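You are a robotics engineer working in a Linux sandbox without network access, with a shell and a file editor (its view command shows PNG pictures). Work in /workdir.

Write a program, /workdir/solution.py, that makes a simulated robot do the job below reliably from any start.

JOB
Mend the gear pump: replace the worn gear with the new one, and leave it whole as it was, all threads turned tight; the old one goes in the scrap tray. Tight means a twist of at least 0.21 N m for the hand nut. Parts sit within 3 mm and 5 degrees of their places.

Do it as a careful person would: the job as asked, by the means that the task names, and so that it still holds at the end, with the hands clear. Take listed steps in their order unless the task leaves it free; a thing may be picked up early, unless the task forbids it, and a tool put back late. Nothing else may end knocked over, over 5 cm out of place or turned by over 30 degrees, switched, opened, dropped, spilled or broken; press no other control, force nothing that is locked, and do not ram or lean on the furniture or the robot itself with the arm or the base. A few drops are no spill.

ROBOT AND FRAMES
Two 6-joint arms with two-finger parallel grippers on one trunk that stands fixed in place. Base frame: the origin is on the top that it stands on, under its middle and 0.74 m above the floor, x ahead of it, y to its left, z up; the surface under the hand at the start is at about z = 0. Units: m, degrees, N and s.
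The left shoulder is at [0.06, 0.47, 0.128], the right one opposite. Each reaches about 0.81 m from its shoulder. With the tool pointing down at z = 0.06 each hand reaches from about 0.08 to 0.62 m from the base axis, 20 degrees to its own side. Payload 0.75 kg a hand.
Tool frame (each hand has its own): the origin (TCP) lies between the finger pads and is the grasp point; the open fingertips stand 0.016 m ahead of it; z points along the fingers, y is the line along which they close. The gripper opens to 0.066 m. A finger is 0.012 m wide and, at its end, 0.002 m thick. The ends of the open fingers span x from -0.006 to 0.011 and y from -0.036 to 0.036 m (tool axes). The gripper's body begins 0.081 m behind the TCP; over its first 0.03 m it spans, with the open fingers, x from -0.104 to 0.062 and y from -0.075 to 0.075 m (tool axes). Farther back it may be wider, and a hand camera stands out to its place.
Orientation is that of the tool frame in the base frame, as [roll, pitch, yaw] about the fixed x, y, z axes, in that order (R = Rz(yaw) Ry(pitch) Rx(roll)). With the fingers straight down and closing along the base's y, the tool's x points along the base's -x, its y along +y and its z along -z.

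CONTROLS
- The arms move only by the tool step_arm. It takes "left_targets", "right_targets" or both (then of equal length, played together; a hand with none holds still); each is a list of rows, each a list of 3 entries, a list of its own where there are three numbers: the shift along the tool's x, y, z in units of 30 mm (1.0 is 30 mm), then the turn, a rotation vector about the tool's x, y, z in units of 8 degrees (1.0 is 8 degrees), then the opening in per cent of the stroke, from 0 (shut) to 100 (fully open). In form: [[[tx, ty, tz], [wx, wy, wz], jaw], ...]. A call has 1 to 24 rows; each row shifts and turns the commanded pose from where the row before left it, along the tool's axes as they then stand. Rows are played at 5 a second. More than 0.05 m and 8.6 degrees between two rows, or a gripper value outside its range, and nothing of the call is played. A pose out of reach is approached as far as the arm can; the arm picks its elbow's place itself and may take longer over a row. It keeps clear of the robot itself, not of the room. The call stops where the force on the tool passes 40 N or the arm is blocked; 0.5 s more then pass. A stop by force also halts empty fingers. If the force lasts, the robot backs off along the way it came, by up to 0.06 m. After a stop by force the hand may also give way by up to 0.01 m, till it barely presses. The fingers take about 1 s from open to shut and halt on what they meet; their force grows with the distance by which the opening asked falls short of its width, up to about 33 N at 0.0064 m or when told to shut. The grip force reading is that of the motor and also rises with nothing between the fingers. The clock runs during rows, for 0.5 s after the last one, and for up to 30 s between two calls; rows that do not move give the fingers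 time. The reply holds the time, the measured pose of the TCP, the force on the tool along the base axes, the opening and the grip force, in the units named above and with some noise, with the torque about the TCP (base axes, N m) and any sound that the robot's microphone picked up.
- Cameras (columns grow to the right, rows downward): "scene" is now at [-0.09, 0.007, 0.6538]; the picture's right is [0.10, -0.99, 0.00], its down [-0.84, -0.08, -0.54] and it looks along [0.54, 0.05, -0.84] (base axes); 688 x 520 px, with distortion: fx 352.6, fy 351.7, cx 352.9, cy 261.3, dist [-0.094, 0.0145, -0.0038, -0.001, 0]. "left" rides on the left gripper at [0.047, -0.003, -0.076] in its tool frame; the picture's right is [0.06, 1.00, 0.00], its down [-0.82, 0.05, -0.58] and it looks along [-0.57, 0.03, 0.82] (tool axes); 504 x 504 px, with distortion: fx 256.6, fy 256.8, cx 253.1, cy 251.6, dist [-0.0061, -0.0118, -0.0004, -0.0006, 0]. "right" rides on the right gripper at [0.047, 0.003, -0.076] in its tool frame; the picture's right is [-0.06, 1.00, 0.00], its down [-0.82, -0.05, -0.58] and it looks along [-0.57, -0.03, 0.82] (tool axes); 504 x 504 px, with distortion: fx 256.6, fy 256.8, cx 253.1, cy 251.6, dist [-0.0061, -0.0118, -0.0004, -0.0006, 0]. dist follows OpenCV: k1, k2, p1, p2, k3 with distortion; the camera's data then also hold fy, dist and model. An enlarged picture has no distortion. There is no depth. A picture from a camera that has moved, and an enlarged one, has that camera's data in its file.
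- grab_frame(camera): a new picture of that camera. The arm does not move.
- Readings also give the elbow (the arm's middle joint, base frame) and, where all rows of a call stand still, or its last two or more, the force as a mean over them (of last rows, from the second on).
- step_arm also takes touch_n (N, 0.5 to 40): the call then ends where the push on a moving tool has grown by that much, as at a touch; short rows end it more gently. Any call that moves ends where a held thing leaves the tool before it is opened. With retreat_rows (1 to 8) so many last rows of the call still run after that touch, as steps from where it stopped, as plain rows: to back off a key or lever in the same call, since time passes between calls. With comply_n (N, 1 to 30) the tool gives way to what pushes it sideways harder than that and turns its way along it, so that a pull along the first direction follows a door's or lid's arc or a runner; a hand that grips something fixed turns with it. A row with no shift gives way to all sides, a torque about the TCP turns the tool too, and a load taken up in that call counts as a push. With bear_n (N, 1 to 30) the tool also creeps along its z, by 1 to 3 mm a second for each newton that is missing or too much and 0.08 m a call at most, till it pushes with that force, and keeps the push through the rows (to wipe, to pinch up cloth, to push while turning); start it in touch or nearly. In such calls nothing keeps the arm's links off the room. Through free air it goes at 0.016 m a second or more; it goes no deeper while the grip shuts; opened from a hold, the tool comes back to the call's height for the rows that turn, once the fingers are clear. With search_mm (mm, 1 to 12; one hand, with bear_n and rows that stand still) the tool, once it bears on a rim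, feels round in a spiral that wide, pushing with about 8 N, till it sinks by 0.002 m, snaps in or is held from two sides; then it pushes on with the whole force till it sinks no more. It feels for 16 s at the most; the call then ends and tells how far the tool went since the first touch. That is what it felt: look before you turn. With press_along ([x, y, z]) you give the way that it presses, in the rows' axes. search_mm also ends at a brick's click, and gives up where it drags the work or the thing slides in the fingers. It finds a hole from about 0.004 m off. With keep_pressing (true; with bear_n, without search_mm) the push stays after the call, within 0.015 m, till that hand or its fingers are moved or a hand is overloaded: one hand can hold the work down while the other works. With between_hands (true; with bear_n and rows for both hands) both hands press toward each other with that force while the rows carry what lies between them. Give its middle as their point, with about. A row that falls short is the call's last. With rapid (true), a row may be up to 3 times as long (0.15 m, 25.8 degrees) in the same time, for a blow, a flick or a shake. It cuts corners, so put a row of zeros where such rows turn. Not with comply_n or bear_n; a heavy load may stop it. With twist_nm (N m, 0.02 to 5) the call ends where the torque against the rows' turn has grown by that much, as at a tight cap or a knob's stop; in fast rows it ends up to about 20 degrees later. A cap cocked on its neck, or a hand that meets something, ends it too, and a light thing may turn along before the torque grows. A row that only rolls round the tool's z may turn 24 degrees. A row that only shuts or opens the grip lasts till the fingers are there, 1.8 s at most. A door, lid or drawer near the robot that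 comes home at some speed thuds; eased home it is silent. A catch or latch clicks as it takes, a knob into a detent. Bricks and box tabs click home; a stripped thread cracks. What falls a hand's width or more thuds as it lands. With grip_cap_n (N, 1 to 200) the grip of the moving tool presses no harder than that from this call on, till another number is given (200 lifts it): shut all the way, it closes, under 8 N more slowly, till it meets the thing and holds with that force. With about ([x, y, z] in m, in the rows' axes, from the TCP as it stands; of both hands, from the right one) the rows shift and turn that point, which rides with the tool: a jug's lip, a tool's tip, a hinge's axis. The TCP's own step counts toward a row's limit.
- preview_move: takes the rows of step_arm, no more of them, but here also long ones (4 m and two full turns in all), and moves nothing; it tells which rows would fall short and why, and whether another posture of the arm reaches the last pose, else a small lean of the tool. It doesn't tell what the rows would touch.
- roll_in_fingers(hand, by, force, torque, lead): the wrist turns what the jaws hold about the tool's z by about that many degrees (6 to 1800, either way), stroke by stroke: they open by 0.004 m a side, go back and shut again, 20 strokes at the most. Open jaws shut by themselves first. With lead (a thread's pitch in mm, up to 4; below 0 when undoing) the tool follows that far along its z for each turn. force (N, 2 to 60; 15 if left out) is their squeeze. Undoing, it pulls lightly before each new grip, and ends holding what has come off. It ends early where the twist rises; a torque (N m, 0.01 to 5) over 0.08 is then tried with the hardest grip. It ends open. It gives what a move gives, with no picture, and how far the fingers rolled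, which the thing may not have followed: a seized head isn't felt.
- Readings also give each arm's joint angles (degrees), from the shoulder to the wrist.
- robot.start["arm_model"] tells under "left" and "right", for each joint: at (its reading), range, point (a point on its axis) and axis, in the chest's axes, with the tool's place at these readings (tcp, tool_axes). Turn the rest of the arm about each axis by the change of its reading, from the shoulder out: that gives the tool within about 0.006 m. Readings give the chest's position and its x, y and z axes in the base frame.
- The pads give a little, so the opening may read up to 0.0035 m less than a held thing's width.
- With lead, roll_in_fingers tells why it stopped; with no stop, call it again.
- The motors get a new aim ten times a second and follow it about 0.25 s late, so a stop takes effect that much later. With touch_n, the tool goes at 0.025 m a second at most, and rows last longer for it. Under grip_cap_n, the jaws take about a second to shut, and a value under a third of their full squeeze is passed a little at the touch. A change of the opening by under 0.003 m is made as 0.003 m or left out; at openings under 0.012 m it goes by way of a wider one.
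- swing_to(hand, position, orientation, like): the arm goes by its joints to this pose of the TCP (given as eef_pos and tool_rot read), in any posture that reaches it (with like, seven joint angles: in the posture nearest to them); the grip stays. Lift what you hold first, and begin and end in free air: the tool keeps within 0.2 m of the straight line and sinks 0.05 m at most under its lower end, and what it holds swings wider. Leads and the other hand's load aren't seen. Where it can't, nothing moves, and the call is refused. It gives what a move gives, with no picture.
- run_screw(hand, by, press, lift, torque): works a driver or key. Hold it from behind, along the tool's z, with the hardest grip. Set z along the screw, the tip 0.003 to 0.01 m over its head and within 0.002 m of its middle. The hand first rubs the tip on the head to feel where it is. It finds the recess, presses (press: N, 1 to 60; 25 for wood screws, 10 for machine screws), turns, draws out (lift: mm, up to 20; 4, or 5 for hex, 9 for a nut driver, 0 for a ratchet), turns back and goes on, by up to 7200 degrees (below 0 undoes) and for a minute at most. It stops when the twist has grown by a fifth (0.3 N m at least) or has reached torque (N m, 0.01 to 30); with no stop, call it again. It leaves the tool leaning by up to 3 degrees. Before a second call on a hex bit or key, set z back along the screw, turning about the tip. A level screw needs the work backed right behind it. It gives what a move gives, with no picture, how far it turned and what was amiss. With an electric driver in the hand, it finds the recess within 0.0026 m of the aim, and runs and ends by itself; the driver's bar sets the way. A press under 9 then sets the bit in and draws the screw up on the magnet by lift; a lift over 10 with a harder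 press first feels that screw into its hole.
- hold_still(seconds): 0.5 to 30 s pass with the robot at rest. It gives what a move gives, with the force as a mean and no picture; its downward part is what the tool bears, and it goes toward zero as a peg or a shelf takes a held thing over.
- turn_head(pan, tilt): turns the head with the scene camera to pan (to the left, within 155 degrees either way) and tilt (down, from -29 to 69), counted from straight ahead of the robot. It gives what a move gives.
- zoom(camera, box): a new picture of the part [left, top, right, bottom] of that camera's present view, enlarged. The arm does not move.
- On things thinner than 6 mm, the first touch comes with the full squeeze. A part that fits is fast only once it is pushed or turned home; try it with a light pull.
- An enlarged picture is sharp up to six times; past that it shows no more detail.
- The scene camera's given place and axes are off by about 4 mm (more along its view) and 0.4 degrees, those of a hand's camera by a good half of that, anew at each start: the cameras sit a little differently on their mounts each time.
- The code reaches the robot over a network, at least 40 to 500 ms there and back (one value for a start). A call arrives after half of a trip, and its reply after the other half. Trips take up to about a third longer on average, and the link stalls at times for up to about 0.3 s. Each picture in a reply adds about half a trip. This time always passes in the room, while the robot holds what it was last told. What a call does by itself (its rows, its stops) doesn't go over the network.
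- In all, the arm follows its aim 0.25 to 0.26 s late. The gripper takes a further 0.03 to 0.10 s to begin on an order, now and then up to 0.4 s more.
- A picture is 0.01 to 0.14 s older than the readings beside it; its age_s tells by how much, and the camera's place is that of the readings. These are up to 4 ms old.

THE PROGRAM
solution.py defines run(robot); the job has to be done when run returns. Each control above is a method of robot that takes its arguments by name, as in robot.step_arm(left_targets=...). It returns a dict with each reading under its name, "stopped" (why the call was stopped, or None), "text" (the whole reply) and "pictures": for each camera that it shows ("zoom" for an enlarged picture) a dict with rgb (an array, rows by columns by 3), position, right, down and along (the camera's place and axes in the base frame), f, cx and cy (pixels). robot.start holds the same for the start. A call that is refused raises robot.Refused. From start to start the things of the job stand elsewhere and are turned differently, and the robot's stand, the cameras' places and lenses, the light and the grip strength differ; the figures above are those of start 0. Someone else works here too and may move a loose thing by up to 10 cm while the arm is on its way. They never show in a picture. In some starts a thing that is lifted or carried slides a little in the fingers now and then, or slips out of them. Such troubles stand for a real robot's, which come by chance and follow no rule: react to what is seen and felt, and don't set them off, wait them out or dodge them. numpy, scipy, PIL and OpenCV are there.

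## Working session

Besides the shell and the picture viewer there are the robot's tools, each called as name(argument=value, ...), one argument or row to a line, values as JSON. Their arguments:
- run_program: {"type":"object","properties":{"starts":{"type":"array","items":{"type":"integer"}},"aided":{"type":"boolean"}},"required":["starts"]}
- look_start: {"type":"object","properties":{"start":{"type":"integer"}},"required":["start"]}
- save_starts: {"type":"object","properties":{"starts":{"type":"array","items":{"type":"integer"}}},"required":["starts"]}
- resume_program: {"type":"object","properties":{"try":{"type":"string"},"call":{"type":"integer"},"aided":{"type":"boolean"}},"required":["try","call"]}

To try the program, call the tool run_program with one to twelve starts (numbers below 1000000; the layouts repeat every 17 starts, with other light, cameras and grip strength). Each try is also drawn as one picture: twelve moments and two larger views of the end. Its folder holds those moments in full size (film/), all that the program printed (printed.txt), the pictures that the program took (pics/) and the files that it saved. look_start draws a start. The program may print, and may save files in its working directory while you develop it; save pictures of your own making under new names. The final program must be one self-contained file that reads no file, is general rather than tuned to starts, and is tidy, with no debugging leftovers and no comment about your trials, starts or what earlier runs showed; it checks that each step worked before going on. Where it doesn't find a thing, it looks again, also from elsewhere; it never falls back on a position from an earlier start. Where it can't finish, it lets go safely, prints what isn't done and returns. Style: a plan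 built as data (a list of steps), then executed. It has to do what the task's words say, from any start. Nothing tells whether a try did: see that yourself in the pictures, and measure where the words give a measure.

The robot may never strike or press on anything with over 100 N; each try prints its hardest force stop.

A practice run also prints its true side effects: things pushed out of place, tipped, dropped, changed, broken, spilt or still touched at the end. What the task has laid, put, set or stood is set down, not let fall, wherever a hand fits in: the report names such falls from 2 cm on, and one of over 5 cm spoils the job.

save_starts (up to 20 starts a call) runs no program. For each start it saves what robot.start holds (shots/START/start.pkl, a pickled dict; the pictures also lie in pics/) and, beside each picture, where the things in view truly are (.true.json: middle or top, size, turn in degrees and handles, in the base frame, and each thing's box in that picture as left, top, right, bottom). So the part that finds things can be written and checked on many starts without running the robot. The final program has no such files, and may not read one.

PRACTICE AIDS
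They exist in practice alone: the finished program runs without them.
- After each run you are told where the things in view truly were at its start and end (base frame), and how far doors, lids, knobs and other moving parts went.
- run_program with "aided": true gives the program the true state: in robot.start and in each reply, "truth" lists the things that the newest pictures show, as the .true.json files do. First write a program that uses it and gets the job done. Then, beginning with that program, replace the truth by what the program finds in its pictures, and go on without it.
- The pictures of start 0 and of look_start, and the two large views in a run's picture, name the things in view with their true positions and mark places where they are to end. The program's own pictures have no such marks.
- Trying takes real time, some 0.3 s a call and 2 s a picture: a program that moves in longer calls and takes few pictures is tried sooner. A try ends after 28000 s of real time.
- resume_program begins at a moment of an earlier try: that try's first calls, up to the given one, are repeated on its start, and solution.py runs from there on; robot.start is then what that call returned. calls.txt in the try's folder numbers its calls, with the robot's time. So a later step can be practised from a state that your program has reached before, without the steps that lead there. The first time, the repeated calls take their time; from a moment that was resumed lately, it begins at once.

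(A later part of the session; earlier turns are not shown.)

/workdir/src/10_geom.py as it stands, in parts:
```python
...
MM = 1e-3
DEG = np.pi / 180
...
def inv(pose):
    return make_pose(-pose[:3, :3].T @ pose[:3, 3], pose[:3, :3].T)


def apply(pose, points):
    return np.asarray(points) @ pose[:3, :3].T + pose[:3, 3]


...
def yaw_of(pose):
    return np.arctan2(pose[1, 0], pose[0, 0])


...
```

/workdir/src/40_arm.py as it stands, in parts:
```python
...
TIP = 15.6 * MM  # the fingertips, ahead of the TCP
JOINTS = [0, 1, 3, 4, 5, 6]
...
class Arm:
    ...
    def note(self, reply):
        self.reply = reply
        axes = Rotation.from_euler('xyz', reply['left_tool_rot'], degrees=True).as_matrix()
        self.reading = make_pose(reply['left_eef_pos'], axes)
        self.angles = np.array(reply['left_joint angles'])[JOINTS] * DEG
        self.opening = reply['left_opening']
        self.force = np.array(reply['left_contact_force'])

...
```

```bash
cd /workdir; cat src/10_geom.py src/20_solids.py src/25_parts.py src/30_view.py
```

```text
import time
from dataclasses import dataclass, field

import cv2
import numpy as np
from scipy import ndimage
from scipy.spatial.transform import Rotation

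MM = 1e-3
DEG = np.pi / 180


# ----------------------------------------------------------------------------
# Poses: 4 x 4 matrices. A twist is a shift followed by a rotation vector.
# ----------------------------------------------------------------------------

def make_pose(position=(0, 0, 0), axes=np.eye(3)):
    pose = np.eye(4)
    pose[:3, :3], pose[:3, 3] = axes, position
    return pose


def shift(x=0.0, y=0.0, z=0.0):
    return make_pose((x, y, z))


def from_twist(twist):
    return make_pose(twist[:3], Rotation.from_rotvec(twist[3:]).as_matrix())


def to_twist(pose):
    return np.r_[pose[:3, 3], Rotation.from_matrix(pose[:3, :3]).as_rotvec()]


def turn(x=0.0, y=0.0, z=0.0):
    return from_twist([0, 0, 0, x, y, z])


def inv(pose):
    return make_pose(-pose[:3, :3].T @ pose[:3, 3], pose[:3, :3].T)


def apply(pose, points):
    return np.asarray(points) @ pose[:3, :3].T + pose[:3, 3]


def level(position, yaw=0.0):
    """The pose of a thing that stands upright."""
    return shift(*position) @ turn(z=yaw)


def downward(position, yaw=0.0):
    """A tool pose with the fingers down and the camera's side toward yaw."""
    return level(position, yaw) @ turn(x=np.pi)


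def yaw_of(pose):
    return np.arctan2(pose[1, 0], pose[0, 0])


def tilt_of(pose):
    return np.arccos(np.clip(pose[2, 2], -1, 1))


def wrap(angle, period=2 * np.pi):
    return (angle + period / 2) % period - period / 2


def norm(vector):
    return np.linalg.norm(vector, axis=-1)


def spread(xy, z, tilt, yaw):
    """Standard deviations of a twist, from millimetres and degrees."""
    return np.array([xy * MM, xy * MM, z * MM, tilt * DEG, tilt * DEG, yaw * DEG])


# ----------------------------------------------------------------------------
# Solids: they give the edges to look for and tell what they hide.
# ----------------------------------------------------------------------------

def resample(corners, spacing, closed=True):
    """Evenly spaced points along a polyline, with their tangents."""
    corners = np.asarray(corners, float)
    if closed:
        corners = np.vstack([corners, corners[:1]])
    run = np.r_[0, np.cumsum(norm(np.diff(corners, axis=0)))]
    count = max(int(run[-1] / spacing), 20 if closed else 3)
    at = (np.arange(count) + 0.5) * run[-1] / count

    def along(s):
        return np.column_stack([np.interp(s, run, column) for column in corners.T])

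    tangents = along(at + 0.2 * MM) - along(at - 0.2 * MM)
    return along(at), tangents / norm(tangents)[:, None]


def lifted(flat, z):
    return np.column_stack([flat, np.full(len(flat), z)])


class Prism:
    """An upright solid on a rounded rectangle; sizes are given in mm.

    shows names its useful edges: (t)op, (b)ottom and the (s)ides of a cylinder.
    """

    def __init__(self, length, width, corner, z, at=(0, 0), holes=(), shows='t', spacing=2.0):
        self.core = (np.array([length, width]) / 2 - corner) * MM
        self.corner = corner * MM
        self.bottom, self.top = z[0] * MM, z[1] * MM
        self.at = np.array(at) * MM
        self.holes = [(np.array([x * MM, 0]), bore * MM / 2) for x, bore in holes]
        self.shows = shows
        self.rim = resample(self.outline() + self.at, spacing * MM)
        angles = np.linspace(0, 2 * np.pi, 48, endpoint=False)
        ring = np.column_stack([np.cos(angles), -np.sin(angles)])
        self.hole_rims = [resample(at + radius * ring, 1.2 * MM) for at, radius in self.holes]

    def outline(self):
        arcs = []
        for quarter, signs in enumerate([(1, 1), (-1, 1), (-1, -1), (1, -1)]):
            angles = (quarter + np.linspace(0, 1, 13)) * np.pi / 2
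            arcs.append(self.core * signs + self.corner * np.column_stack([np.cos(angles), np.sin(angles)]))
        return np.vstack(arcs)

    def gap(self, flat):
        """How far points lie outside the outline."""
        over = np.abs(flat - self.at) - self.core
        return norm(np.maximum(over, 0)) + np.minimum(over.max(-1), 0) - self.corner

    def edges(self, eye):
        """Points and tangents of the edges that face the eye."""
        near, far = (self.top, self.bottom) if eye[2] > self.bottom else (self.bottom, self.top)
        flat, tangents = self.rim
        found = []
        if 't' in self.shows:
            found += [(lifted(p, near), lifted(t, 0)) for p, t in [self.rim] + self.hole_rims]
        if 'b' in self.shows:
            facing = ((eye[:2] - flat) * tangents[:, ::-1] * [1, -1]).sum(1) / norm(eye - lifted(flat, far))
            wide = facing * abs(near - far) > 1.5 * MM
            found.append((lifted(flat[wide], far), lifted(tangents[wide], 0)))
        away = eye[:2] - self.at
        if 's' in self.shows and norm(away) > 2 * self.corner:
            for sign in (1, -1):
                angle = np.arctan2(away[1], away[0]) + sign * np.arccos(self.corner / norm(away))
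                x, y = self.at + self.corner * np.array([np.cos(angle), np.sin(angle)])
                ends = [(x, y, self.bottom), (x, y, self.top)][::sign]
                found.append(resample(ends, 2 * MM, closed=False))
        return found

    def hides(self, points, eye, margin):
        """Which points have this solid between them and the eye."""
        rise = eye[2] - points[:, 2]
        rise = np.where(np.abs(rise) < 1e-6, 1e-6, rise)
        ends = np.sort((np.array([[self.bottom], [self.top]]) - points[:, 2]) / rise, axis=0)
        first, last = np.maximum(ends[0], 0), np.minimum(ends[1], 1)
        crossing = np.flatnonzero(last - first > 1e-4)
        parts = np.linspace(first[crossing], last[crossing], 9)[..., None]
        flat = points[crossing, :2] * (1 - parts) + eye[:2] * parts
        gap = self.gap(flat)
        for at, radius in self.holes:
            gap = np.maximum(gap, radius - norm(flat - at))
        hidden = np.zeros(len(points), bool)
        hidden[crossing] = (gap < margin).any(0)
        return hidden


def cylinder(diameter, z, at=(0, 0), **more):
    return Prism(diameter, diameter, diameter / 2, z, at, **more)


def visible_edges(shape, pose, others=()):
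    """Edge points, tangents and solid numbers of a shape.

    pose and the poses of the others, (shape, pose) pairs, are in the camera's frame.
    """
    eye = inv(pose)[:3, 3]
    found = [(p, t, np.full(len(p), n)) for n, solid in enumerate(shape) for p, t in solid.edges(eye)]
    points, tangents, owner = (np.concatenate(column) for column in zip(*found))
    hidden = np.zeros(len(points), bool)
    for n, solid in enumerate(shape):
        own = owner == n
        hidden[own] |= solid.hides(points[own], eye, -0.15 * MM)
        hidden[~own] |= solid.hides(points[~own], eye, 0.4 * MM)
    for other, other_pose in others:
        into = inv(other_pose) @ pose
        for solid in other:
            hidden |= solid.hides(apply(into, points), apply(into, eye), 1.2 * MM)
    return points[~hidden], tangents[~hidden], owner[~hidden]


# ----------------------------------------------------------------------------
# The shapes of the things, each upright on its own origin with x along its length
# ----------------------------------------------------------------------------

STUDS = (46, -46)
POCKETS = (15, -15)
STUD_TOP = 94.3 * MM
PUMP = ([Prism(159.6, 89.8, 1, (0, 7.4)),
         Prism(115.8, 57.5, 10.2, (7.4, 47.9), spacing=1.5),
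         Prism(25, 92, 1, (16, 40), shows='')]
        + [cylinder(6, (10.3, 11.35), (x, y)) for x in (70, -70) for y in (35, -35)]
        + [cylinder(8, (48, 93), (x, 0), shows='') for x in STUDS]
        + [cylinder(6, (93, 94.3), (x, 0)) for x in STUDS])
STUD_HOLES = [(x, 9.5) for x in STUDS]
SHAFT_HOLES = [(x, 12) for x in POCKETS]
WEAR_PLATE = [Prism(113.5, 47.5, 10, (0, 8), holes=STUD_HOLES + SHAFT_HOLES, spacing=1.5)]
BEARING_PLATE = [Prism(113.5, 50.5, 10, (0, 10), holes=STUD_HOLES + SHAFT_HOLES, spacing=1.5)]
COVER = [Prism(113.5, 53.5, 10, (0, 9), holes=STUD_HOLES, spacing=1.5), Prism(42, 22, 3, (9, 21), shows='')]
NUT = [cylinder(28.8, (0, 17.2), spacing=1.2)]


class Fingers:
    """The outline of the fingers as the hand's camera sees it, in the tool's frame."""

    INNER_ROOT, TIP_BACK, TIP_FRONT = (-17.44, 4.56, -30), (-1.06, 0, 15.37), (8.94, 0, 15.33)
    TIP_OUTER, OUTER_ROOT = (8.94, 1.69, 15.33), (13.93, 12.94, -10)
    SHADOW = [(-28.3, 7.6, -60), TIP_BACK, TIP_FRONT, TIP_OUTER, (15.9, 17.4, -20),
              (15.9, 90, -20), (-28.3, 90, -60)]

    def __init__(self, opening):
        self.half = opening / 2 - 0.07 * MM

    def place(self, corners, side):
        return (np.array(corners) * MM + [0, self.half, 0]) * [1, side, 1]

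    def edges(self, eye):
        lines = [(self.INNER_ROOT, self.TIP_BACK), (self.TIP_BACK, self.TIP_FRONT),
                 (self.TIP_OUTER, self.OUTER_ROOT)]
        return [resample(self.place(line, side), MM, closed=False) for line in lines for side in (1, -1)]

    def hides(self, points, eye, margin):
        return np.zeros(len(points), bool)


# ----------------------------------------------------------------------------
# Pictures, and fitting shapes to their edges
# ----------------------------------------------------------------------------

class View:
    """A picture with its lens. pose is the camera's place in the base frame."""

    def __init__(self, picture):
        self.rgb = cv2.GaussianBlur(np.asarray(picture['rgb'], np.float32), (0, 0), 0.7)
        self.focal = np.array([picture['f'], picture.get('fy', picture['f'])])
        self.centre = np.array([picture['cx'], picture['cy']])
        self.dist = np.asarray(picture.get('dist', np.zeros(5)), float)
        self.size = np.array(self.rgb.shape[1::-1])
        axes = np.column_stack([picture['right'], picture['down'], picture['along']])
        self.pose = make_pose(picture['position'], Rotation.from_matrix(axes).as_matrix())
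        self.blocked = np.zeros(self.rgb.shape[:2], np.uint8)

    def project(self, points):
        """Pixels of points given in the camera's frame."""
        depth = np.maximum(points[..., 2], 1e-3)
        x, y = np.clip(points[..., 0] / depth, -1.4, 1.4), np.clip(points[..., 1] / depth, -1.4, 1.4)
        k1, k2, p1, p2, k3 = self.dist
        r2 = x * x + y * y
        gain = 1 + r2 * (k1 + r2 * (k2 + r2 * k3))
        bent = np.stack([x * gain + 2 * p1 * x * y + p2 * (r2 + 2 * x * x),
                         y * gain + 2 * p2 * x * y + p1 * (r2 + 2 * y * y)], -1)
        return bent * self.focal + self.centre

    def pixels_of(self, points):
        """Pixels of points given in the base frame."""
        return self.project(apply(inv(self.pose), points))

    def shows(self, pixels, border=4):
        inside = ((pixels >= border) & (pixels <= self.size - 1 - border)).all(-1)
        index = np.clip(np.rint(pixels), 0, self.size - 1).astype(int)
        return inside & (self.blocked[index[..., 1], index[..., 0]] == 0)

    def colours(self, pixels):
        return cv2.remap(self.rgb, pixels.astype(np.float32), None, cv2.INTER_LINEAR,
                         borderMode=cv2.BORDER_REPLICATE)

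    def steps_across(self, pixels, normals, reach):
        """Offsets and strengths of the colour steps along each normal."""
        offsets = np.arange(-reach - 1, reach + 1.01, 0.5)
        strips = self.colours(pixels[:, None] + offsets[:, None] * normals[:, None])
        slope = ndimage.gaussian_filter1d(norm(strips[:, 2:] - strips[:, :-2]), 0.8, axis=1)
        left, middle, right = slope[:, :-2], slope[:, 1:-1], slope[:, 2:]
        beside = ndimage.maximum_filter1d(middle, 13, axis=1)
        peak = (middle > left) & (middle >= right) & (middle > 3.5) & (middle > 0.25 * beside)
        refined = 0.25 * (left - right) / np.minimum(left - 2 * middle + right, -1e-6)
        return offsets[2:-2] + np.where(peak, refined, 0), np.where(peak, middle, 0)


@dataclass
class Fit:
    pose: np.ndarray         # of the shape, in the camera's frame
    support: float           # share of its visible edges that were found
    count: int               # number of edge points found
    information: np.ndarray  # inverse covariance of a twist in the shape's frame


def edge_pixels(view, pose, points, tangents):
    """Where edge points appear, and the edges' normals there."""
    pixels = view.project(apply(pose, points))
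    ahead = view.project(apply(pose, points + tangents * 0.1 * MM)) - pixels
    return pixels, ahead[:, ::-1] * [-1, 1] / np.maximum(norm(ahead), 1e-9)[:, None]


def fit_edges(view, shape, guess, doubt, others=(), reaches=(8, 5, 3, 2, 1.5), start=None):
    """Moves a shape from its guessed pose in the camera's frame onto the picture's edges."""
    pose = guess if start is None else start
    prior = np.diag(doubt ** -2.0) if doubt.ndim == 1 else np.linalg.inv(doubt)
    nudges = [from_twist(row) for row in np.eye(6) * 1e-5]
    for reach in reaches:
        points, tangents, _ = visible_edges(shape, pose, others)
        shown = view.shows(view.project(apply(pose, points)))
        if shown.sum() < 12:
            return Fit(guess, 0.0, 0, np.zeros((6, 6)))
        points = points[shown]
        pixels, normals = edge_pixels(view, pose, points, tangents[shown])
        offsets, strength = view.steps_across(pixels, normals, reach + 2)
        merit = strength / (strength + 12)

        def travel(to):
            return ((view.project(apply(to, points)) - pixels) * normals).sum(1)

        slopes = np.column_stack([travel(pose @ nudge) for nudge in nudges]) * 1e5
        each = np.arange(len(points))
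        for width in (reach * 0.8, reach * 0.6, reach * 0.45):
            misses = offsets - travel(pose)[:, None]
            liking = merit * np.exp(-0.5 * (misses / width) ** 2)
            best = liking.argmax(1)
            miss, weight = misses[each, best], liking[each, best] / width ** 2
            information = slopes.T @ (slopes * weight[:, None])
            pull = slopes.T @ (weight * miss) - prior @ to_twist(inv(guess) @ pose)
            pose = pose @ from_twist(np.linalg.solve(information + prior, pull))
    found = (np.abs(miss) < 0.6 * reaches[-1]) & (weight > 0)
    return Fit(pose, found.mean(), int(found.sum()), information)


def best_alignment(view, shape, guesses, reach, others=()):
    """The guess that meets the most edges when slid over the picture by up to reach pixels."""
    soft = cv2.GaussianBlur(view.rgb, (0, 0), 1.0)
    across, down = cv2.Sobel(soft, -1, 1, 0) / 8, cv2.Sobel(soft, -1, 0, 1) / 8
    maps = []
    for angle in np.arange(8) * np.pi / 8:
        c, s = np.float32(np.cos(angle)), np.float32(np.sin(angle))
        step = np.maximum(norm(across * c + down * s) - 1.5 * norm(down * c - across * s), 0)
        step = np.where(view.blocked, 0, step / (step + 8))
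        maps.append(np.pad(cv2.GaussianBlur(cv2.dilate(step, np.ones((3, 3))), (0, 0), 1.0), reach))
    ranked = []
    for guess in guesses:
        points, tangents, _ = visible_edges(shape, guess, others)
        pixels, normals = edge_pixels(view, guess, points, tangents)
        inside = ((pixels >= 0) & (pixels <= view.size - 1)).all(1)
        ways = np.rint(np.arctan2(normals[:, 1], normals[:, 0]) * 8 / np.pi).astype(int) % 8
        score = np.zeros((2 * reach + 1, 2 * reach + 1), np.float32)
        for (u, v), way in zip(np.rint(pixels[inside]).astype(int), ways[inside]):
            score += maps[way][v:v + 2 * reach + 1, u:u + 2 * reach + 1]
        slide = np.array(cv2.minMaxLoc(score)[3]) - reach
        depth = apply(guess, points)[:, 2].mean() if len(points) else 0.0
        ranked.append((score.max() / (inside.sum() + 10), shift(*(slide / view.focal * depth)) @ guess))
    return max(ranked, key=lambda entry: entry[0])[1]
```

```bash
cd /workdir; cat src/40_arm.py src/50_eye.py work/dev_head.py work/x4.py
```

```text
# ----------------------------------------------------------------------------
# The arm: its readings are corrected by what its camera sees, and its commands
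# lead each joint by that joint's friction.
# ----------------------------------------------------------------------------

STROKE = 66 * MM
TIP = 15.6 * MM  # the fingertips, ahead of the TCP
JOINTS = [0, 1, 3, 4, 5, 6]


class Trouble(Exception):
    """A step did not come out as it should."""


class Arm:
    def __init__(self, robot):
        self.robot = robot
        model = robot.start['arm_model']['left']
        chest = make_pose(robot.start['chest position'], np.transpose(robot.start['chest axes']))
        self.pivots = apply(chest, model['point'])[JOINTS]
        axes = np.array(model['axis'])[JOINTS] @ chest[:3, :3].T
        self.axes = axes / norm(axes)[:, None]
        self.model_angles = np.array(model['at'])[JOINTS] * DEG
        self.ranges = np.array(model['range'])[JOINTS] * DEG
        tool_axes = Rotation.from_matrix(np.transpose(model['tool_axes'])).as_matrix()
        self.model_pose = chest @ make_pose(model['tcp'], tool_axes)
        self.sightings = []
        self.usual_leads = np.array([[-0.25, -1.2, -0.35, -0.25, -0.45, -0.3],
                                     [0.25, 0.45, 0.3, 0.3, 0.15, 0.25]]) * DEG
        self.leads = self.usual_leads.copy()
        self.note(robot.start)
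        self.command = self.reading
        self.jaw = min(self.opening, STROKE)

    def note(self, reply):
        self.reply = reply
        axes = Rotation.from_euler('xyz', reply['left_tool_rot'], degrees=True).as_matrix()
        self.reading = make_pose(reply['left_eef_pos'], axes)
        self.angles = np.array(reply['left_joint angles'])[JOINTS] * DEG
        self.opening = reply['left_opening']
        self.force = np.array(reply['left_contact_force'])

    def chain(self, angles):
        """The tool's pose at these joint angles, and the twist that each joint gives it."""
        moved, lines = np.eye(4), []
        for pivot, axis, angle in zip(self.pivots, self.axes, angles - self.model_angles):
            lines.append((apply(moved, pivot), moved[:3, :3] @ axis))
            moved = moved @ shift(*pivot) @ turn(*axis * angle) @ shift(*-pivot)
        pose = moved @ self.model_pose
        pivots, axes = map(np.array, zip(*lines))
        pivots, axes = apply(inv(pose), pivots), axes @ pose[:3, :3]
        return pose, np.hstack([np.cross(pivots, axes), axes]).T

    def angles_for(self, reading):
        """The joint angles, near the present ones, at which the tool would read like this."""
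        angles = self.angles
        goal = self.chain(angles)[0] @ inv(self.reading) @ reading
        for _ in range(25):
            pose, jacobian = self.chain(angles)
            step = np.linalg.lstsq(jacobian, to_twist(inv(pose) @ goal), rcond=1e-4)[0]
            angles = angles + step / max(1, np.abs(step).max() / 0.35)
            if np.abs(step).max() < 1e-5:
                break
        return wrap(angles)

    def error_at(self, angles):
        """The twist from the read to the true tool pose in this posture, with its covariance."""
        jacobian = self.chain(angles)[1]
        information, pull = np.eye(6) / (3 * DEG) ** 2, np.zeros(6)
        apart = [norm((angles - seen[0]) * [0.6, 1, 1, 1, 1, 0.3]) for seen in self.sightings]
        for rank, index in enumerate(np.argsort(apart)[:8]):
            _, offsets, certainty = self.sightings[index]
            drift = (0.03 * DEG + 0.01 * apart[index]) ** 2 * (1 + rank)
            weight = np.linalg.solve(np.eye(6) + certainty * drift, certainty)
            information, pull = information + weight, pull + weight @ offsets
        covariance = np.linalg.inv(information)
        return jacobian @ covariance @ pull, jacobian @ covariance @ jacobian.T

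    def learn(self, reading, true_pose, information):
        """Keeps a sighting of the tool's true pose as offsets of the joints."""
        angles = self.angles_for(reading)
        jacobian = self.chain(angles)[1]
        offsets = np.linalg.solve(jacobian, to_twist(inv(reading) @ true_pose))
        self.sightings.append((angles, offsets, jacobian.T @ information @ jacobian))

    @property
    def pose(self):
        """Where the tool truly is."""
        return self.reading @ from_twist(self.error_at(self.angles)[0])

    def reading_for(self, pose):
        reading = pose
        for _ in range(2):
            reading = pose @ inv(from_twist(self.error_at(self.angles_for(reading))[0]))
        return reading

    def play(self, poses, **options):
        """Commands these poses, one per row. Tells whether all were played."""
        for first in range(0, len(poses), 24):
            rows = []
            for pose in poses[first:first + 24]:
                step = to_twist(inv(self.command) @ pose)
                rows.append([(step[:3] / 0.03).tolist(), (step[3:] / (8 * DEG)).tolist(),
                             float(np.clip(100 * self.jaw / STROKE, 0, 100))])
                self.command = pose
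            self.note(self.robot.step_arm(left_targets=rows, **options))
            if self.reply['stopped']:
                self.command = self.reading
                return False
        return True

    @staticmethod
    def line(start, end, pace, about=0.0):
        """Poses from start to end in a straight line, at most pace apart, rolling by about that angle."""
        way, change = end[:3, 3] - start[:3, 3], inv(start) @ end
        roll = about + wrap(np.arctan2(change[1, 0] - change[0, 1], change[0, 0] + change[1, 1]) - about)
        lean = to_twist(change @ turn(z=-roll))[3:]
        count = int(np.ceil(max(norm(way) / pace, np.hypot(norm(lean), roll) / (8 * DEG), 1)))
        return [shift(*way * part) @ start @ turn(*lean * part) @ turn(z=roll * part)
                for part in np.arange(1, count + 1) / count]

    def reaches(self, pose):
        angles = self.angles_for(pose)
        margin = np.minimum(angles - self.ranges[:, 0], self.ranges[:, 1] - angles).min()
        return margin > 6 * DEG and norm(self.chain(angles)[0][:3, 3] - pose[:3, 3]) < 5 * MM

    def move(self, pose, pace=25 * MM, free=True, **options):
        """One straight move to a true pose. In free air, what is left over refines the leads."""
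        goal = self.reading_for(pose)
        angles = self.angles_for(goal)
        if (angles < self.ranges[:, 0]).any() or (angles > self.ranges[:, 1]).any():
            raise Trouble('a pose is out of reach')
        roll = (angles - self.angles) @ [1, 0, 0, 0, 0, -1]
        if abs(roll) > 60 * DEG and not options:
            self.roll(roll)
        urge = np.clip((angles - self.angles) / (0.15 * DEG), -1, 1)
        rest = self.leads.mean(0) - self.usual_leads.mean(0) * 0.5
        lead = rest + np.abs(urge) * (np.where(urge > 0, self.leads[1], self.leads[0]) - rest)
        start = self.reading @ from_twist(self.chain(self.angles)[1] @ lead)
        end = goal @ from_twist(self.chain(angles)[1] @ lead)
        roll = (angles - self.angles) @ [1, 0, 0, 0, 0, -1]
        poses = self.line(start, end, pace, roll)
        if norm(to_twist(inv(self.command) @ poses[0]) / np.repeat([0.045, 8.4 * DEG], 3)) > 1 or len(poses) > 1:
            poses = self.line(self.command, start, 20 * MM) + poses
        played = self.play(poses, **options)
        if free:
            left_over = to_twist(inv(self.reading) @ goal)
            if not played or norm(left_over[:3]) > 20 * MM or norm(left_over[3:]) > 6 * DEG:
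                raise Trouble(f"the arm fell short of a pose ({self.reply['stopped']})")
            left_over = np.clip(np.linalg.solve(self.chain(self.angles)[1], left_over), -0.3 * DEG, 0.3 * DEG)
            self.leads += 0.4 * left_over * np.array([1 - urge, 1 + urge]) / 2
            self.leads = np.clip(self.leads, self.usual_leads - 1.2 * DEG, self.usual_leads + 1.2 * DEG)
        return played

    def roll(self, angle, pace=23 * DEG, **options):
        """Turns the tool about its own z, as far as the wrist allows."""
        angle = self.angles[5] - np.clip(self.angles[5] - angle, -168 * DEG, 168 * DEG)
        count = int(np.ceil(abs(angle) / pace)) or 1
        return self.play([self.command @ turn(z=angle * (n + 1) / count) for n in range(count)], **options)

    def miss(self, pose):
        """How far the fingertips are from where this pose has them: sideways, up, tilted, turned."""
        off = to_twist(inv(pose @ shift(z=TIP)) @ self.pose @ shift(z=TIP))
        return np.array([norm(off[:2]), abs(off[2]), norm(off[3:5]), abs(off[5])])

    def settle(self, pose, within=(0.4, 0.7, 0.5, 0.4), tries=12, pace=10 * MM):
        """Corrects until the tool is within so many mm and degrees of the pose."""
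        for _ in range(tries):
            if (self.miss(pose) < np.multiply(within, [MM, MM, DEG, DEG])).all():
                return True
            self.move(pose, pace)
        return False

    def set_jaw(self, width, **options):
        self.jaw = width
        self.play([self.command] * 2, **options)


# ----------------------------------------------------------------------------
# The hand's camera
# ----------------------------------------------------------------------------

def adjoint(pose):
    """Carries twists from a frame with this pose into the frame that the pose is given in."""
    axes = pose[:3, :3]
    return np.block([[axes, np.cross(pose[:3, 3], axes.T).T], [np.zeros((3, 3)), axes]])


def box_around(view, points, margin, least):
    """A box with the picture's proportions that holds these points of the base frame."""
    pixels = np.clip(view.pixels_of(points), 0, view.size)
    low, high = pixels.min(0) - margin, pixels.max(0) + margin
    size = view.size * np.clip(((high - low) / view.size).max(), least, 0.98)
    corner = np.clip((low + high - size) / 2, 0, view.size - size)
    return [int(value) for value in np.r_[corner, corner + size]]


def corners_of(shape, pose):
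    return apply(pose, np.vstack([lifted(s.rim[0], z) for s in shape for z in (s.bottom, s.top)]))


class HandCamera:
    DESIGN_PLACE = np.array([47.0, -2.9, -75.8]) * MM

    def __init__(self, robot, arm):
        self.robot, self.arm = robot, arm
        self.lens = View(robot.start['pictures']['left'])
        self.mount = make_pose(self.DESIGN_PLACE, (inv(arm.reading) @ self.lens.pose)[:3, :3])
        self.stated_mount = self.mount
        self.stated_error = (self.lens.pose - arm.reading @ self.mount)[:3, 3]

    def look(self, at=None):
        """A picture, enlarged on these points of the base frame if any are given."""
        if at is None:
            view = View(self.robot.grab_frame(camera='left')['pictures']['left'])
        else:
            self.lens.pose = self.arm.pose @ self.mount
            box = box_around(self.lens, at, 14, 0.25)
            view = View(self.robot.zoom(camera='left', box=box)['pictures']['zoom'])
        self.arm.reading = shift(*-self.stated_error) @ view.pose @ inv(self.stated_mount)
        view.pose = self.arm.pose @ self.mount
        fingers = Fingers(self.arm.opening)
        for side in (1, -1):
            outline = resample(fingers.place(fingers.SHADOW, side), MM)[0]
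            cv2.fillPoly(view.blocked, [np.rint(view.project(apply(inv(self.mount), outline))).astype(np.int32)], 1)
        view.blocked = cv2.dilate(view.blocked, np.ones((9, 9)))
        return view

    def calibrate(self):
        """Finds the camera's true place on the hand from the outline of the open fingers."""
        fingers = [Fingers(self.arm.opening)]
        ends = np.vstack([points for points, _ in fingers[0].edges(None)])
        view = self.look(apply(self.arm.pose, np.vstack([ends * 1.2, ends + [0.01, 0, 0]])))
        view.blocked[:] = 0
        guess = inv(self.stated_mount)
        start = best_alignment(view, fingers, [shift(z=z * MM) @ guess for z in range(-10, 11, 2)], 45)
        fit = fit_edges(view, fingers, guess, spread(3, 3, 0.15, 0.15), reaches=(5, 3, 2, 1.5, 1), start=start)
        if fit.support > 0.85:
            self.mount = inv(fit.pose)
        return fit.support > 0.85

    def take_bearings(self, view, pump_pose, others):
        """Corrects the arm's readings by where the pump appears in this picture."""
        guess = inv(view.pose) @ pump_pose
        into_pump = adjoint(inv(pump_pose) @ self.arm.pose)
        doubt = 4 * self.arm.error_at(self.arm.angles)[1] + np.diag(spread(0.5, 0.5, 0.15, 0.15) ** 2)
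        hiding = [(shape, inv(view.pose) @ pose) for shape, pose in others]
        fit = fit_edges(view, PUMP, guess, into_pump @ doubt @ into_pump.T, hiding)
        if fit.support > 0.6 and fit.count > 50:
            self.adopt(view, pump_pose, fit)
        return fit

    def adopt(self, view, pump_pose, fit):
        view.pose = pump_pose @ inv(fit.pose)
        tool = view.pose @ inv(self.mount)
        into_pump = adjoint(inv(pump_pose) @ tool)
        self.arm.learn(self.arm.reading, tool, into_pump.T @ fit.information @ into_pump / 4)


import pickle, os
np.set_printoptions(precision=2, suppress=True, linewidth=170)
def tw(T):
    t=to_twist(T); return np.r_[t[:3]/MM,t[3:]/DEG]
LOG=[]
def keep(tag,view,**k):
    d=dict(view.__dict__); d['rgb']=np.rint(view.rgb).astype(np.uint8); LOG.append(dict(tag=tag,view=d,**k))
def dump(): pickle.dump(LOG,open('log.pkl','wb'))
def truth(r,*names):
    for t in r.get('truth',[]):
        if any(n in t['name'] for n in names) and 'centre' in t: print('   TRUTH',t['name'],t['centre'],t['yaw'],t['tilt'],t['foot_top_z'],t['size'])
def brief(r):
    print('   ',' | '.join(l for l in r['text'].split('\n') if not l.startswith(('right','chest','head','left_elbow','left joints'))))
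def setup(robot):
    arm=Arm(robot); eye=HandCamera(robot,arm)
    c=[t for t in robot.start['truth'] if t['name']=='pump cover'][0]['centre']
    P=level((c[0],c[1],0),np.pi/2)
    whole=PUMP+[Prism(113.5,53.5,10,(66,75)),Prism(113.5,48,10,(48,66),shows=''),Prism(42,22,3,(75,87),shows='')]+[cylinder(28.8,(75,92.3),(x,0)) for x in STUDS]
    arm.move(P@downward((0,0,.2),np.pi/2)); arm.settle(P@downward((0,0,.16),np.pi/2),(3,3,2,2))
    print('calib',eye.calibrate(),eye.mount[:3,3]/MM)
    v=eye.look(); g=inv(v.pose)@P
    a=best_alignment(v,whole,[g@turn(z=a*DEG) for a in (-6,-3,0,3,6)],45)
    f=fit_edges(v,whole,g,spread(20,20,5,5),start=a,reaches=(8,8,5,5,3,2,1.5)); print('first',f.support,tw(inv(g)@f.pose))
    eye.adopt(v,P,f)
    return arm,eye,P
T0=time.time()
def run(robot):
  try:
    arm,eye,P=setup(robot); sv=View(robot.start['pictures']['scene'])
    def side(tag,*names):
        r=robot.zoom(camera='scene',box=box_around(sv,apply(arm.pose,[[0,0,.02]]),10,1/5)); keep(tag,View(r['pictures']['zoom'])); truth(r,*names)
    parts={'wear':(WEAR_PLATE,P@shift(z=.048)),'bearing':(BEARING_PLATE,P@shift(z=.056)),'cover':(COVER,P@shift(z=.066)),'n1':(NUT,P@shift(.046,0,.075)),'n2':(NUT,P@shift(-.046,0,.075))}
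    def bear(tag,learn=True):
        v=eye.look(corners_of(PUMP,P)); b=v.pose; n=len(arm.sightings)
        f=eye.take_bearings(v,P,list(parts.values())); print('bear',tag,round(f.support,2),f.count,tw(eye.mount@inv(b)@v.pose@inv(eye.mount)),'tip',apply(inv(P)@v.pose@inv(eye.mount),[0,0,TIP])/MM); keep(tag,v,P=P,mount=eye.mount)
        if not learn: del arm.sightings[n:]
        return v
    def roll(to,**o):
        return arm.roll(arm.angles[5]-to*DEG,**o)
    def st(t): print('  ',t,apply(inv(P)@arm.pose,[0,0,TIP])/MM,arm.force,arm.reply['left_moment'],arm.opening,round(arm.angles[5]/DEG),arm.reply['stopped'],arm.reply.get('sound'),arm.reply['t'],round(time.time()-T0))
    def up(z=.16): T=arm.pose; T[2,3]=z; arm.move(T)
    def park(name,at,grip,jaw):
        G=level((*at,0),np.pi/2)@downward((0,0,grip+TIP),0)
        arm.move(shift(z=.14-G[2,3])@G); arm.move(shift(z=.03)@G); bear('park'); arm.settle(shift(z=.008)@G,(1,1,1,1))
        for z in (4,1,-1,-3): arm.move(shift(z=z*MM)@G,2*MM,free=False); st('down%d'%z)
        arm.set_jaw(jaw); up(.08); parts[name]=(parts[name][0],level((*at,0),np.pi/2)); keep('parked',eye.look(corners_of(*parts[name]))); up()
    bear('a')
    for name,x,at in (('n1',.046,(.33,.40)),('n2',-.046,(.33,.46))):
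        G=P@downward((x,0,.083+TIP),0); arm.jaw=.038
        arm.move(shift(z=.03)@G); bear('b'); roll(-165); bear('c')
        yaw=yaw_of(inv(P)@arm.pose); z=.075
        for k in range(12):
            arm.settle(P@downward((x,0,z+.007+TIP),yaw),(1,1.5,1,8))
            arm.set_jaw(0); roll(165); z+=1.146*MM
            if k>=6:
                T=arm.pose
                arm.move(shift(z=.004)@T,2*MM,free=False); st('pull')
                if arm.pose[2,3]-T[2,3]>.002: break
            arm.set_jaw(.038); roll(-165)
        assert arm.opening>.02
        arm.move(shift(z=.02)@T,3*MM,free=False); up(); park(name,at,.007,.045)
    for name,z,at in (('cover',.066,(.15,.28)),('bearing',.056,(.07,.22)),('wear',.048,(.15,.15))):
        G=P@downward((-.003,0,z+.002+TIP),0); arm.jaw=STROKE
        arm.move(shift(z=.16-G[2,3])@G); bear('over')
        if name!='cover':
            for yaw in (90,180): 
                arm.move(P@downward((0,0,.13),yaw*DEG)); bear('survey')
        arm.move(shift(z=.025)@G); bear('near'); arm.settle(G); bear('at'); arm.settle(G); st('at')
        arm.set_jaw(0); st('grip'); bear('grip',0)
        for h in range(5,60,5):
            if z+h*MM>.102: break
            arm.move(shift(z=h*MM)@G,2.5*MM,free=False); st('lift')
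        parts[name]=(parts[name][0],arm.pose@inv(G)@parts[name][1])
        v=bear('lifted',0); side('lifted',name)
        f=fit_edges(v,parts[name][0],inv(v.pose)@parts[name][1],spread(2,2,3,1)); print('inhand',f.support,tw(inv(parts[name][1])@v.pose@f.pose))
        up(.14); park(name,at,.002,STROKE)
    for d,yaw,ty in (((0,0,.12),0,0),((-.03,0,.11),0,0),((0,0,.12),90,0),((0,.03,.11),90,0),((0,0,.12),180,0),((0,0,.12),-90,0),((.06,0,.12),0,-20)):
        arm.move(P@downward(d,yaw*DEG)@turn(y=ty*DEG)); bear('open'); keep('gears',eye.look(apply(P,[[.035,.02,.05],[-.035,-.02,.05],[.035,-.02,.07],[-.035,.02,.07]])),P=P); truth(robot.hold_still(seconds=.5),'gear')
    up(); truth(robot.grab_frame(camera='scene'),'gear','plate','cover','nut')
  finally: dump()
```

run_program(
  starts=[3],
  aided=true,
)

```text
start 3: the program crashed; ended at 21 s after 21 calls; force stops 1, the hardest at 40 N; side effects: none; picture: runs/010_start3/film.png
truly, at the start (base frame, m): new gear middle [0.355, 0.317, 0.025], turned 89.0 degrees; wear plate middle [0.26, 0.272, 0.052], turned -90.0 degrees; bearing plate middle [0.26, 0.272, 0.061], turned -90.0 degrees; pump cover middle [0.26, 0.272, 0.077], turned -90.0 degrees; hand nut middle [0.26, 0.318, 0.084], turned -90.0 degrees; hand nut middle [0.26, 0.226, 0.084], turned -90.0 degrees; scrap tray top [0.357, 0.085, 0.004], turned -101.0 degrees; stirrer gland middle [0.262, -0.669, 0.077], turned -90.0 degrees; stem thermometer middle [0.2, -0.669, 0.049], turned -90.0 degrees; leaflet middle [0.539, -0.308, 0.133], turned -90.0 degrees; leaflet middle [0.556, 0.274, 0.133], turned -93.0 degrees
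truly, at the end (base frame, m): new gear middle [0.355, 0.317, 0.025], turned 89.0 degrees; wear plate middle [0.26, 0.272, 0.052], turned -90.0 degrees; bearing plate middle [0.26, 0.272, 0.061], turned -90.0 degrees; pump cover middle [0.26, 0.272, 0.077], turned -90.0 degrees; hand nut middle [0.26, 0.318, 0.084], turned -90.0 degrees; hand nut middle [0.26, 0.226, 0.084], turned -90.0 degrees; scrap tray top [0.357, 0.085, 0.004], turned -101.0 degrees; scrap tray middle [0.357, 0.085, 0.018], turned -101.0 degrees; leaflet middle [0.556, 0.274, 0.133], turned -93.0 degrees; stirrer gland middle [0.262, -0.669, 0.077], turned -90.0 degrees; stem thermometer middle [0.2, -0.669, 0.049], turned -90.0 degrees; leaflet middle [0.539, -0.308, 0.133], turned -90.0 degrees; centring ring middle [0.226, -0.052, 0.007], turned -90.0 degrees; centring ring middle [0.298, -0.052, 0.007], turned -90.0 degrees; centring ring middle [0.37, -0.052, 0.007], turned -90.0 degrees; vent plug middle [0.315, -0.118, 0.024], turned -90.0 degrees
calib True [ 46.2   -2.16 -75.76]
first 0.933920704845815 [-7.99 -4.96 -0.39 -2.19  0.88 -0.71]
bear a 0.99 246 [-0.09 -0.11 -0.03  0.01  0.1   0.02] tip [  5.44   0.44 143.91]
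bear b 0.94 263 [-0.69  0.27  0.76  0.36 -0.04 -0.02] tip [ 46.17  -1.52 114.18]
bear c 0.95 245 [-0.   -0.45 -0.12  0.18  0.03 -0.  ] tip [ 47.18  -1.48 113.87]
Traceback (most recent call last):
  File "solution.py", line 673, in run
    arm.settle(P@downward((x,0,z+.007+TIP),yaw),(1,1.5,1,8))
    ~~~~~~~~~~^^^^^^^^^^^^^^^^^^^^^^^^^^^^^^^^^^^^^^^^^^^^^^
  File "solution.py", line 532, in settle
    self.move(pose, pace)
    ~~~~~~~~~^^^^^^^^^^^^
  File "solution.py", line 510, in move
    raise Trouble(f"the arm fell short of a pose ({self.reply['stopped']})")
<run_path>.Trouble: the arm fell short of a pose (stopped in row 1 (left hand): the force on the tool passed its limit at 40 N (the readings are from after the stop); the commanded pose is now the measured one)
```

```bash
cd /workdir; cat runs/010_start3/calls.txt | cut -c1-400; ls runs/010_start3 runs/010_start3/pics
```

```text
1 2.4 s step_arm
2 4.3 s step_arm
3 4.5 s zoom
4 4.8 s grab_frame
5 5.3 s zoom
6 7.0 s step_arm
7 8.2 s step_arm
8 8.4 s zoom
9 10.2 s step_arm
10 10.3 s zoom
11 12.1 s step_arm
12 13.0 s step_arm
13 13.9 s step_arm
14 14.7 s step_arm
15 15.6 s step_arm
16 16.5 s step_arm
17 17.4 s step_arm
18 18.2 s step_arm
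19 19.1 s step_arm
20 20.0 s step_arm
21 21.1 s step_arm
runs/010_start3:
calls.txt
film
film.png
log.pkl
pics
printed.txt
solution.py

runs/010_start3/pics:
000_left.json
000_left.png
000_right.json
000_right.png
000_scene.json
000_scene.png
003_zoom.json
003_zoom.png
004_left.json
004_left.png
005_zoom.json
005_zoom.png
009_zoom.json
009_zoom.png
011_zoom.json
011_zoom.png
```

View /workdir/runs/010_start3/film.png

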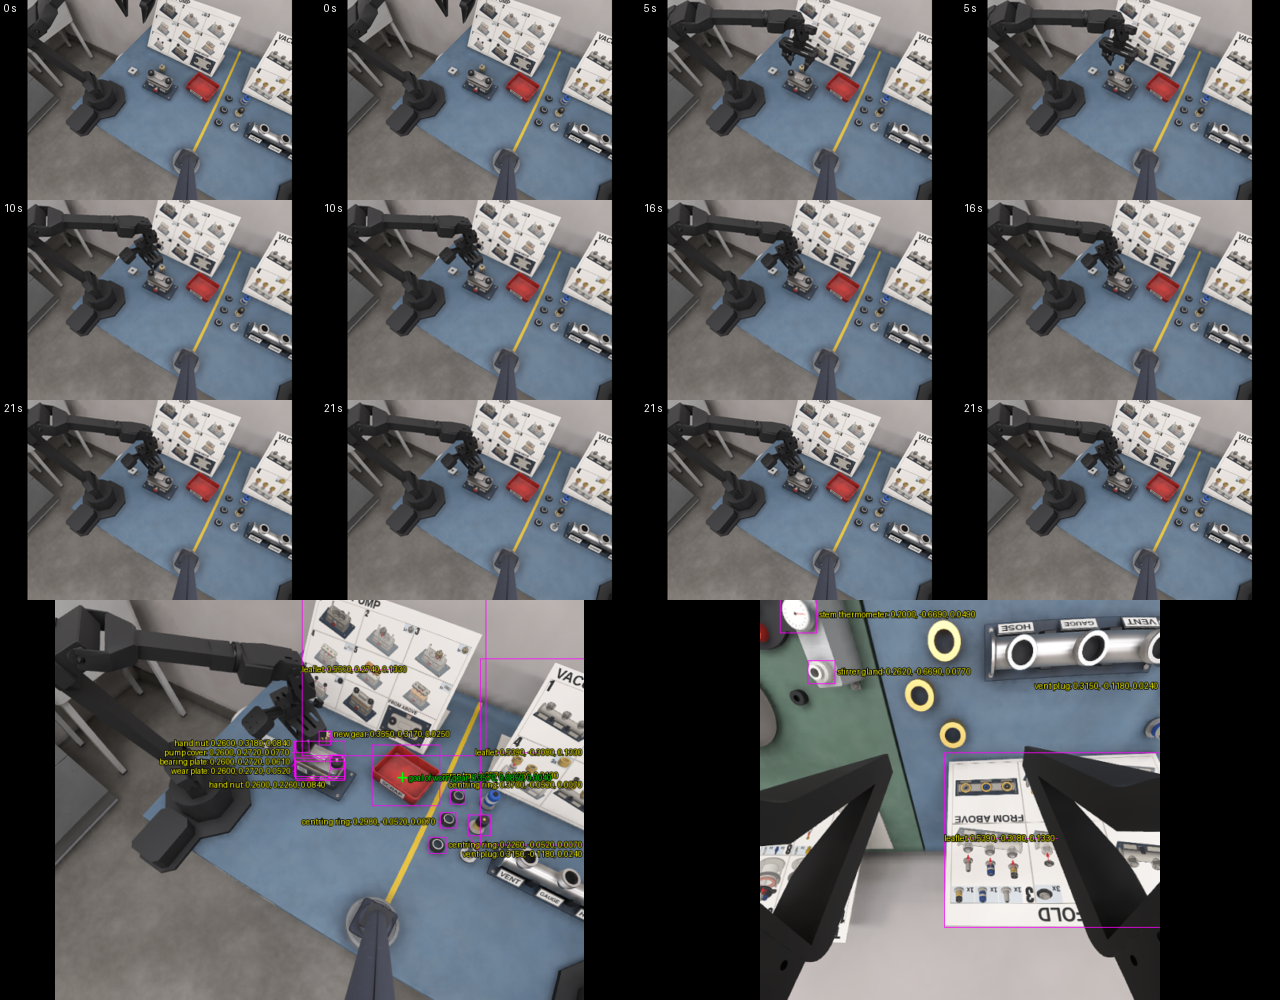

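```bash
cd /workdir; ls runs/010_start3/film; python3 - <<'E'
from PIL import Image
import glob
fs=sorted(glob.glob('runs/010_start3/film/*'))
im=Image.open(fs[-1]); print(im.size)
ims=[Image.open(f) for f in (fs[5],fs[11])]
w,h=ims[0].size
o=Image.new('RGB',(1400,700))
for i,m in enumerate(ims): o.paste(m.crop((int(w*.36),int(h*.17),int(w*.62),int(h*.17+w*.26))).resize((700,700),Image.LANCZOS),(700*i,0))
o.save('work/a.png')
E
```

```text
00_0s.png
01_0s.png
02_5s.png
03_5s.png
04_10s.png
05_10s.png
06_16s.png
07_16s.png
08_21s.png
09_21s.png
10_21s.png
11_21s.png
(640, 400)
```

View /workdir/work/a.png

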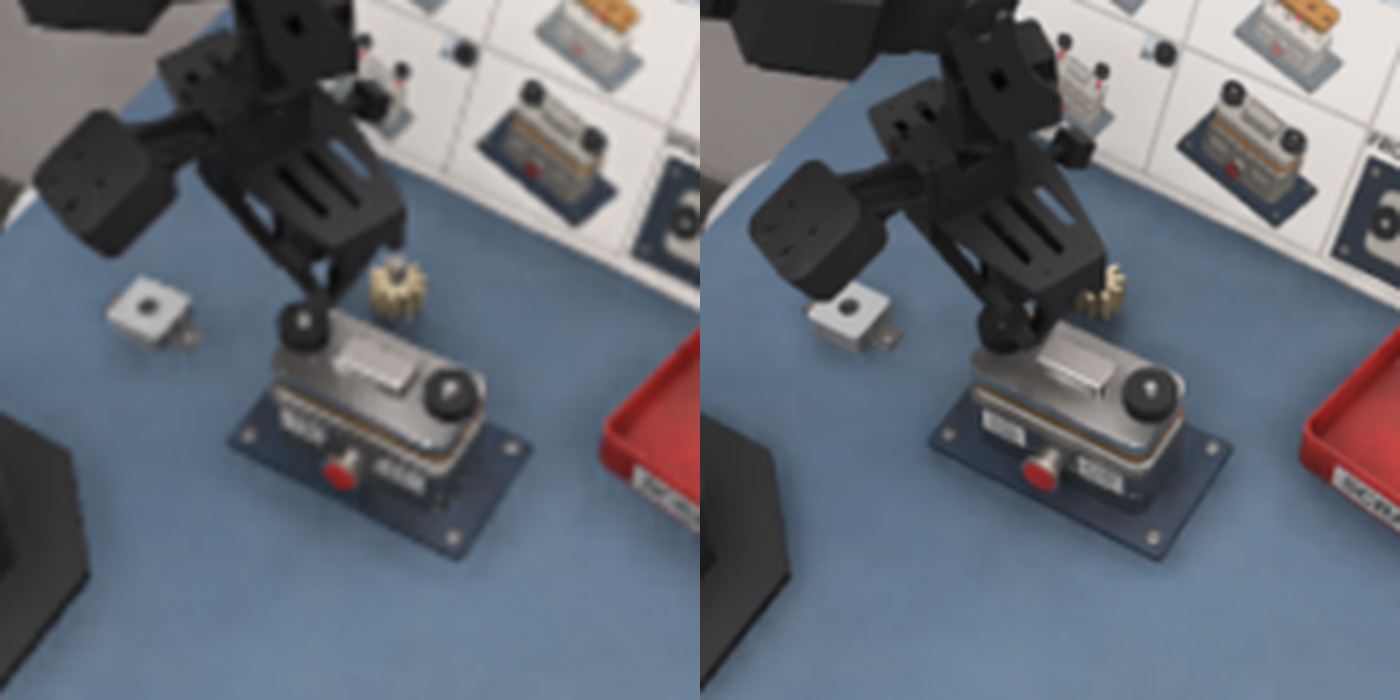

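```bash
cd /workdir; cat >> work/dev_head.py <<'E'
class Proxy:
    """logs every call to calls.log"""
    def __init__(s,robot): s.r=robot; s.start=robot.start; s.Refused=robot.Refused; s.n=0; s.f=open('calls.log','a'); s.arm=None; s.P=np.eye(4); s.t0=time.time()
    def __getattr__(s,name):
        fn=getattr(s.r,name)
        def call(**k):
            r=fn(**k); s.n+=1
            o={a:b for a,b in k.items() if 'targets' not in a}
            line='%d %s %s'%(s.n,name,o or '')
            if 'left_targets' in k:
                rows=k['left_targets']; line+=' rows %d d %s w %s jaw %.1f'%(len(rows),np.sum([x[0] for x in rows],0)*30,np.sum([x[1] for x in rows],0)*8,rows[-1][2]*.66)
            if 'left_eef_pos' in r:
                line+='\n      t %.1f (%.0f) F %s M %s open %.1f grip %.1f q %s'%(r['t'],time.time()-s.t0,np.array(r['left_contact_force']),np.array(r['left_moment']),r['left_opening']*1e3,r['left_grasp_force'],np.array(r['left_joint angles'])[JOINTS])
                if s.arm:
                    s.arm.note(r); T=inv(s.P)@s.arm.pose; line+=' tip %s yaw %.1f tilt %s'%(apply(T,[0,0,TIP])/MM,yaw_of(T)/DEG,T[:2,2]/DEG)
                if r.get('stopped'): line+='\n      STOP '+r['stopped']
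                if r.get('sound'): line+='\n      SOUND '+str(r['sound'])
            s.f.write(line+'\n'); s.f.flush(); s.last=r
            return r
        return call
E
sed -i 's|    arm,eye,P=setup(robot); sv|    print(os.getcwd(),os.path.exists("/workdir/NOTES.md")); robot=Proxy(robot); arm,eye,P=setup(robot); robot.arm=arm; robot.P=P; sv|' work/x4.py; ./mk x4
```

```text
720 solution.py
```

run_program(
  starts=[3],
  aided=true,
)

```text
start 3: the program crashed; ended at 21 s after 21 calls; force stops 1, the hardest at 40 N; side effects: none; picture: runs/011_start3/film.png
truly, at the start (base frame, m): new gear middle [0.355, 0.317, 0.025], turned 89.0 degrees; wear plate middle [0.26, 0.272, 0.052], turned -90.0 degrees; bearing plate middle [0.26, 0.272, 0.061], turned -90.0 degrees; pump cover middle [0.26, 0.272, 0.077], turned -90.0 degrees; hand nut middle [0.26, 0.318, 0.084], turned -90.0 degrees; hand nut middle [0.26, 0.226, 0.084], turned -90.0 degrees; scrap tray top [0.357, 0.085, 0.004], turned -101.0 degrees; stirrer gland middle [0.262, -0.669, 0.077], turned -90.0 degrees; stem thermometer middle [0.2, -0.669, 0.049], turned -90.0 degrees; leaflet middle [0.539, -0.308, 0.133], turned -90.0 degrees; leaflet middle [0.556, 0.274, 0.133], turned -93.0 degrees
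truly, at the end (base frame, m): new gear middle [0.355, 0.317, 0.025], turned 89.0 degrees; wear plate middle [0.26, 0.272, 0.052], turned -90.0 degrees; bearing plate middle [0.26, 0.272, 0.061], turned -90.0 degrees; pump cover middle [0.26, 0.272, 0.077], turned -90.0 degrees; hand nut middle [0.26, 0.318, 0.084], turned -90.0 degrees; hand nut middle [0.26, 0.226, 0.084], turned -90.0 degrees; scrap tray top [0.357, 0.085, 0.004], turned -101.0 degrees; scrap tray middle [0.357, 0.085, 0.018], turned -101.0 degrees; leaflet middle [0.556, 0.274, 0.133], turned -93.0 degrees; stirrer gland middle [0.262, -0.669, 0.077], turned -90.0 degrees; stem thermometer middle [0.2, -0.669, 0.049], turned -90.0 degrees; leaflet middle [0.539, -0.308, 0.133], turned -90.0 degrees; centring ring middle [0.226, -0.052, 0.007], turned -90.0 degrees; centring ring middle [0.298, -0.052, 0.007], turned -90.0 degrees; centring ring middle [0.37, -0.052, 0.007], turned -90.0 degrees; vent plug middle [0.315, -0.118, 0.024], turned -90.0 degrees
/workdir/runs/011_start3 True
calib True [ 46.2   -2.15 -75.76]
first 0.9317180616740088 [-8.   -5.   -0.43 -2.19  0.89 -0.71]
bear a 0.98 244 [-0.09 -0.07 -0.04  0.03  0.11  0.02] tip [  5.56  -0.02 144.64]
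bear b 0.95 267 [-0.66  0.36  0.73  0.37 -0.05 -0.02] tip [ 45.61  -1.64 114.78]
bear c 0.94 245 [-0.05 -0.43 -0.18  0.18  0.01  0.01] tip [ 47.18  -2.71 114.48]
Traceback (most recent call last):
  File "solution.py", line 693, in run
    arm.settle(P@downward((x,0,z+.007+TIP),yaw),(1,1.5,1,8))
    ~~~~~~~~~~^^^^^^^^^^^^^^^^^^^^^^^^^^^^^^^^^^^^^^^^^^^^^^
  File "solution.py", line 532, in settle
    self.move(pose, pace)
    ~~~~~~~~~^^^^^^^^^^^^
  File "solution.py", line 510, in move
    raise Trouble(f"the arm fell short of a pose ({self.reply['stopped']})")
<run_path>.Trouble: the arm fell short of a pose (stopped in row 1 (left hand): the force on the tool passed its limit at 40 N (the readings are from after the stop); the commanded pose is now the measured one)
```

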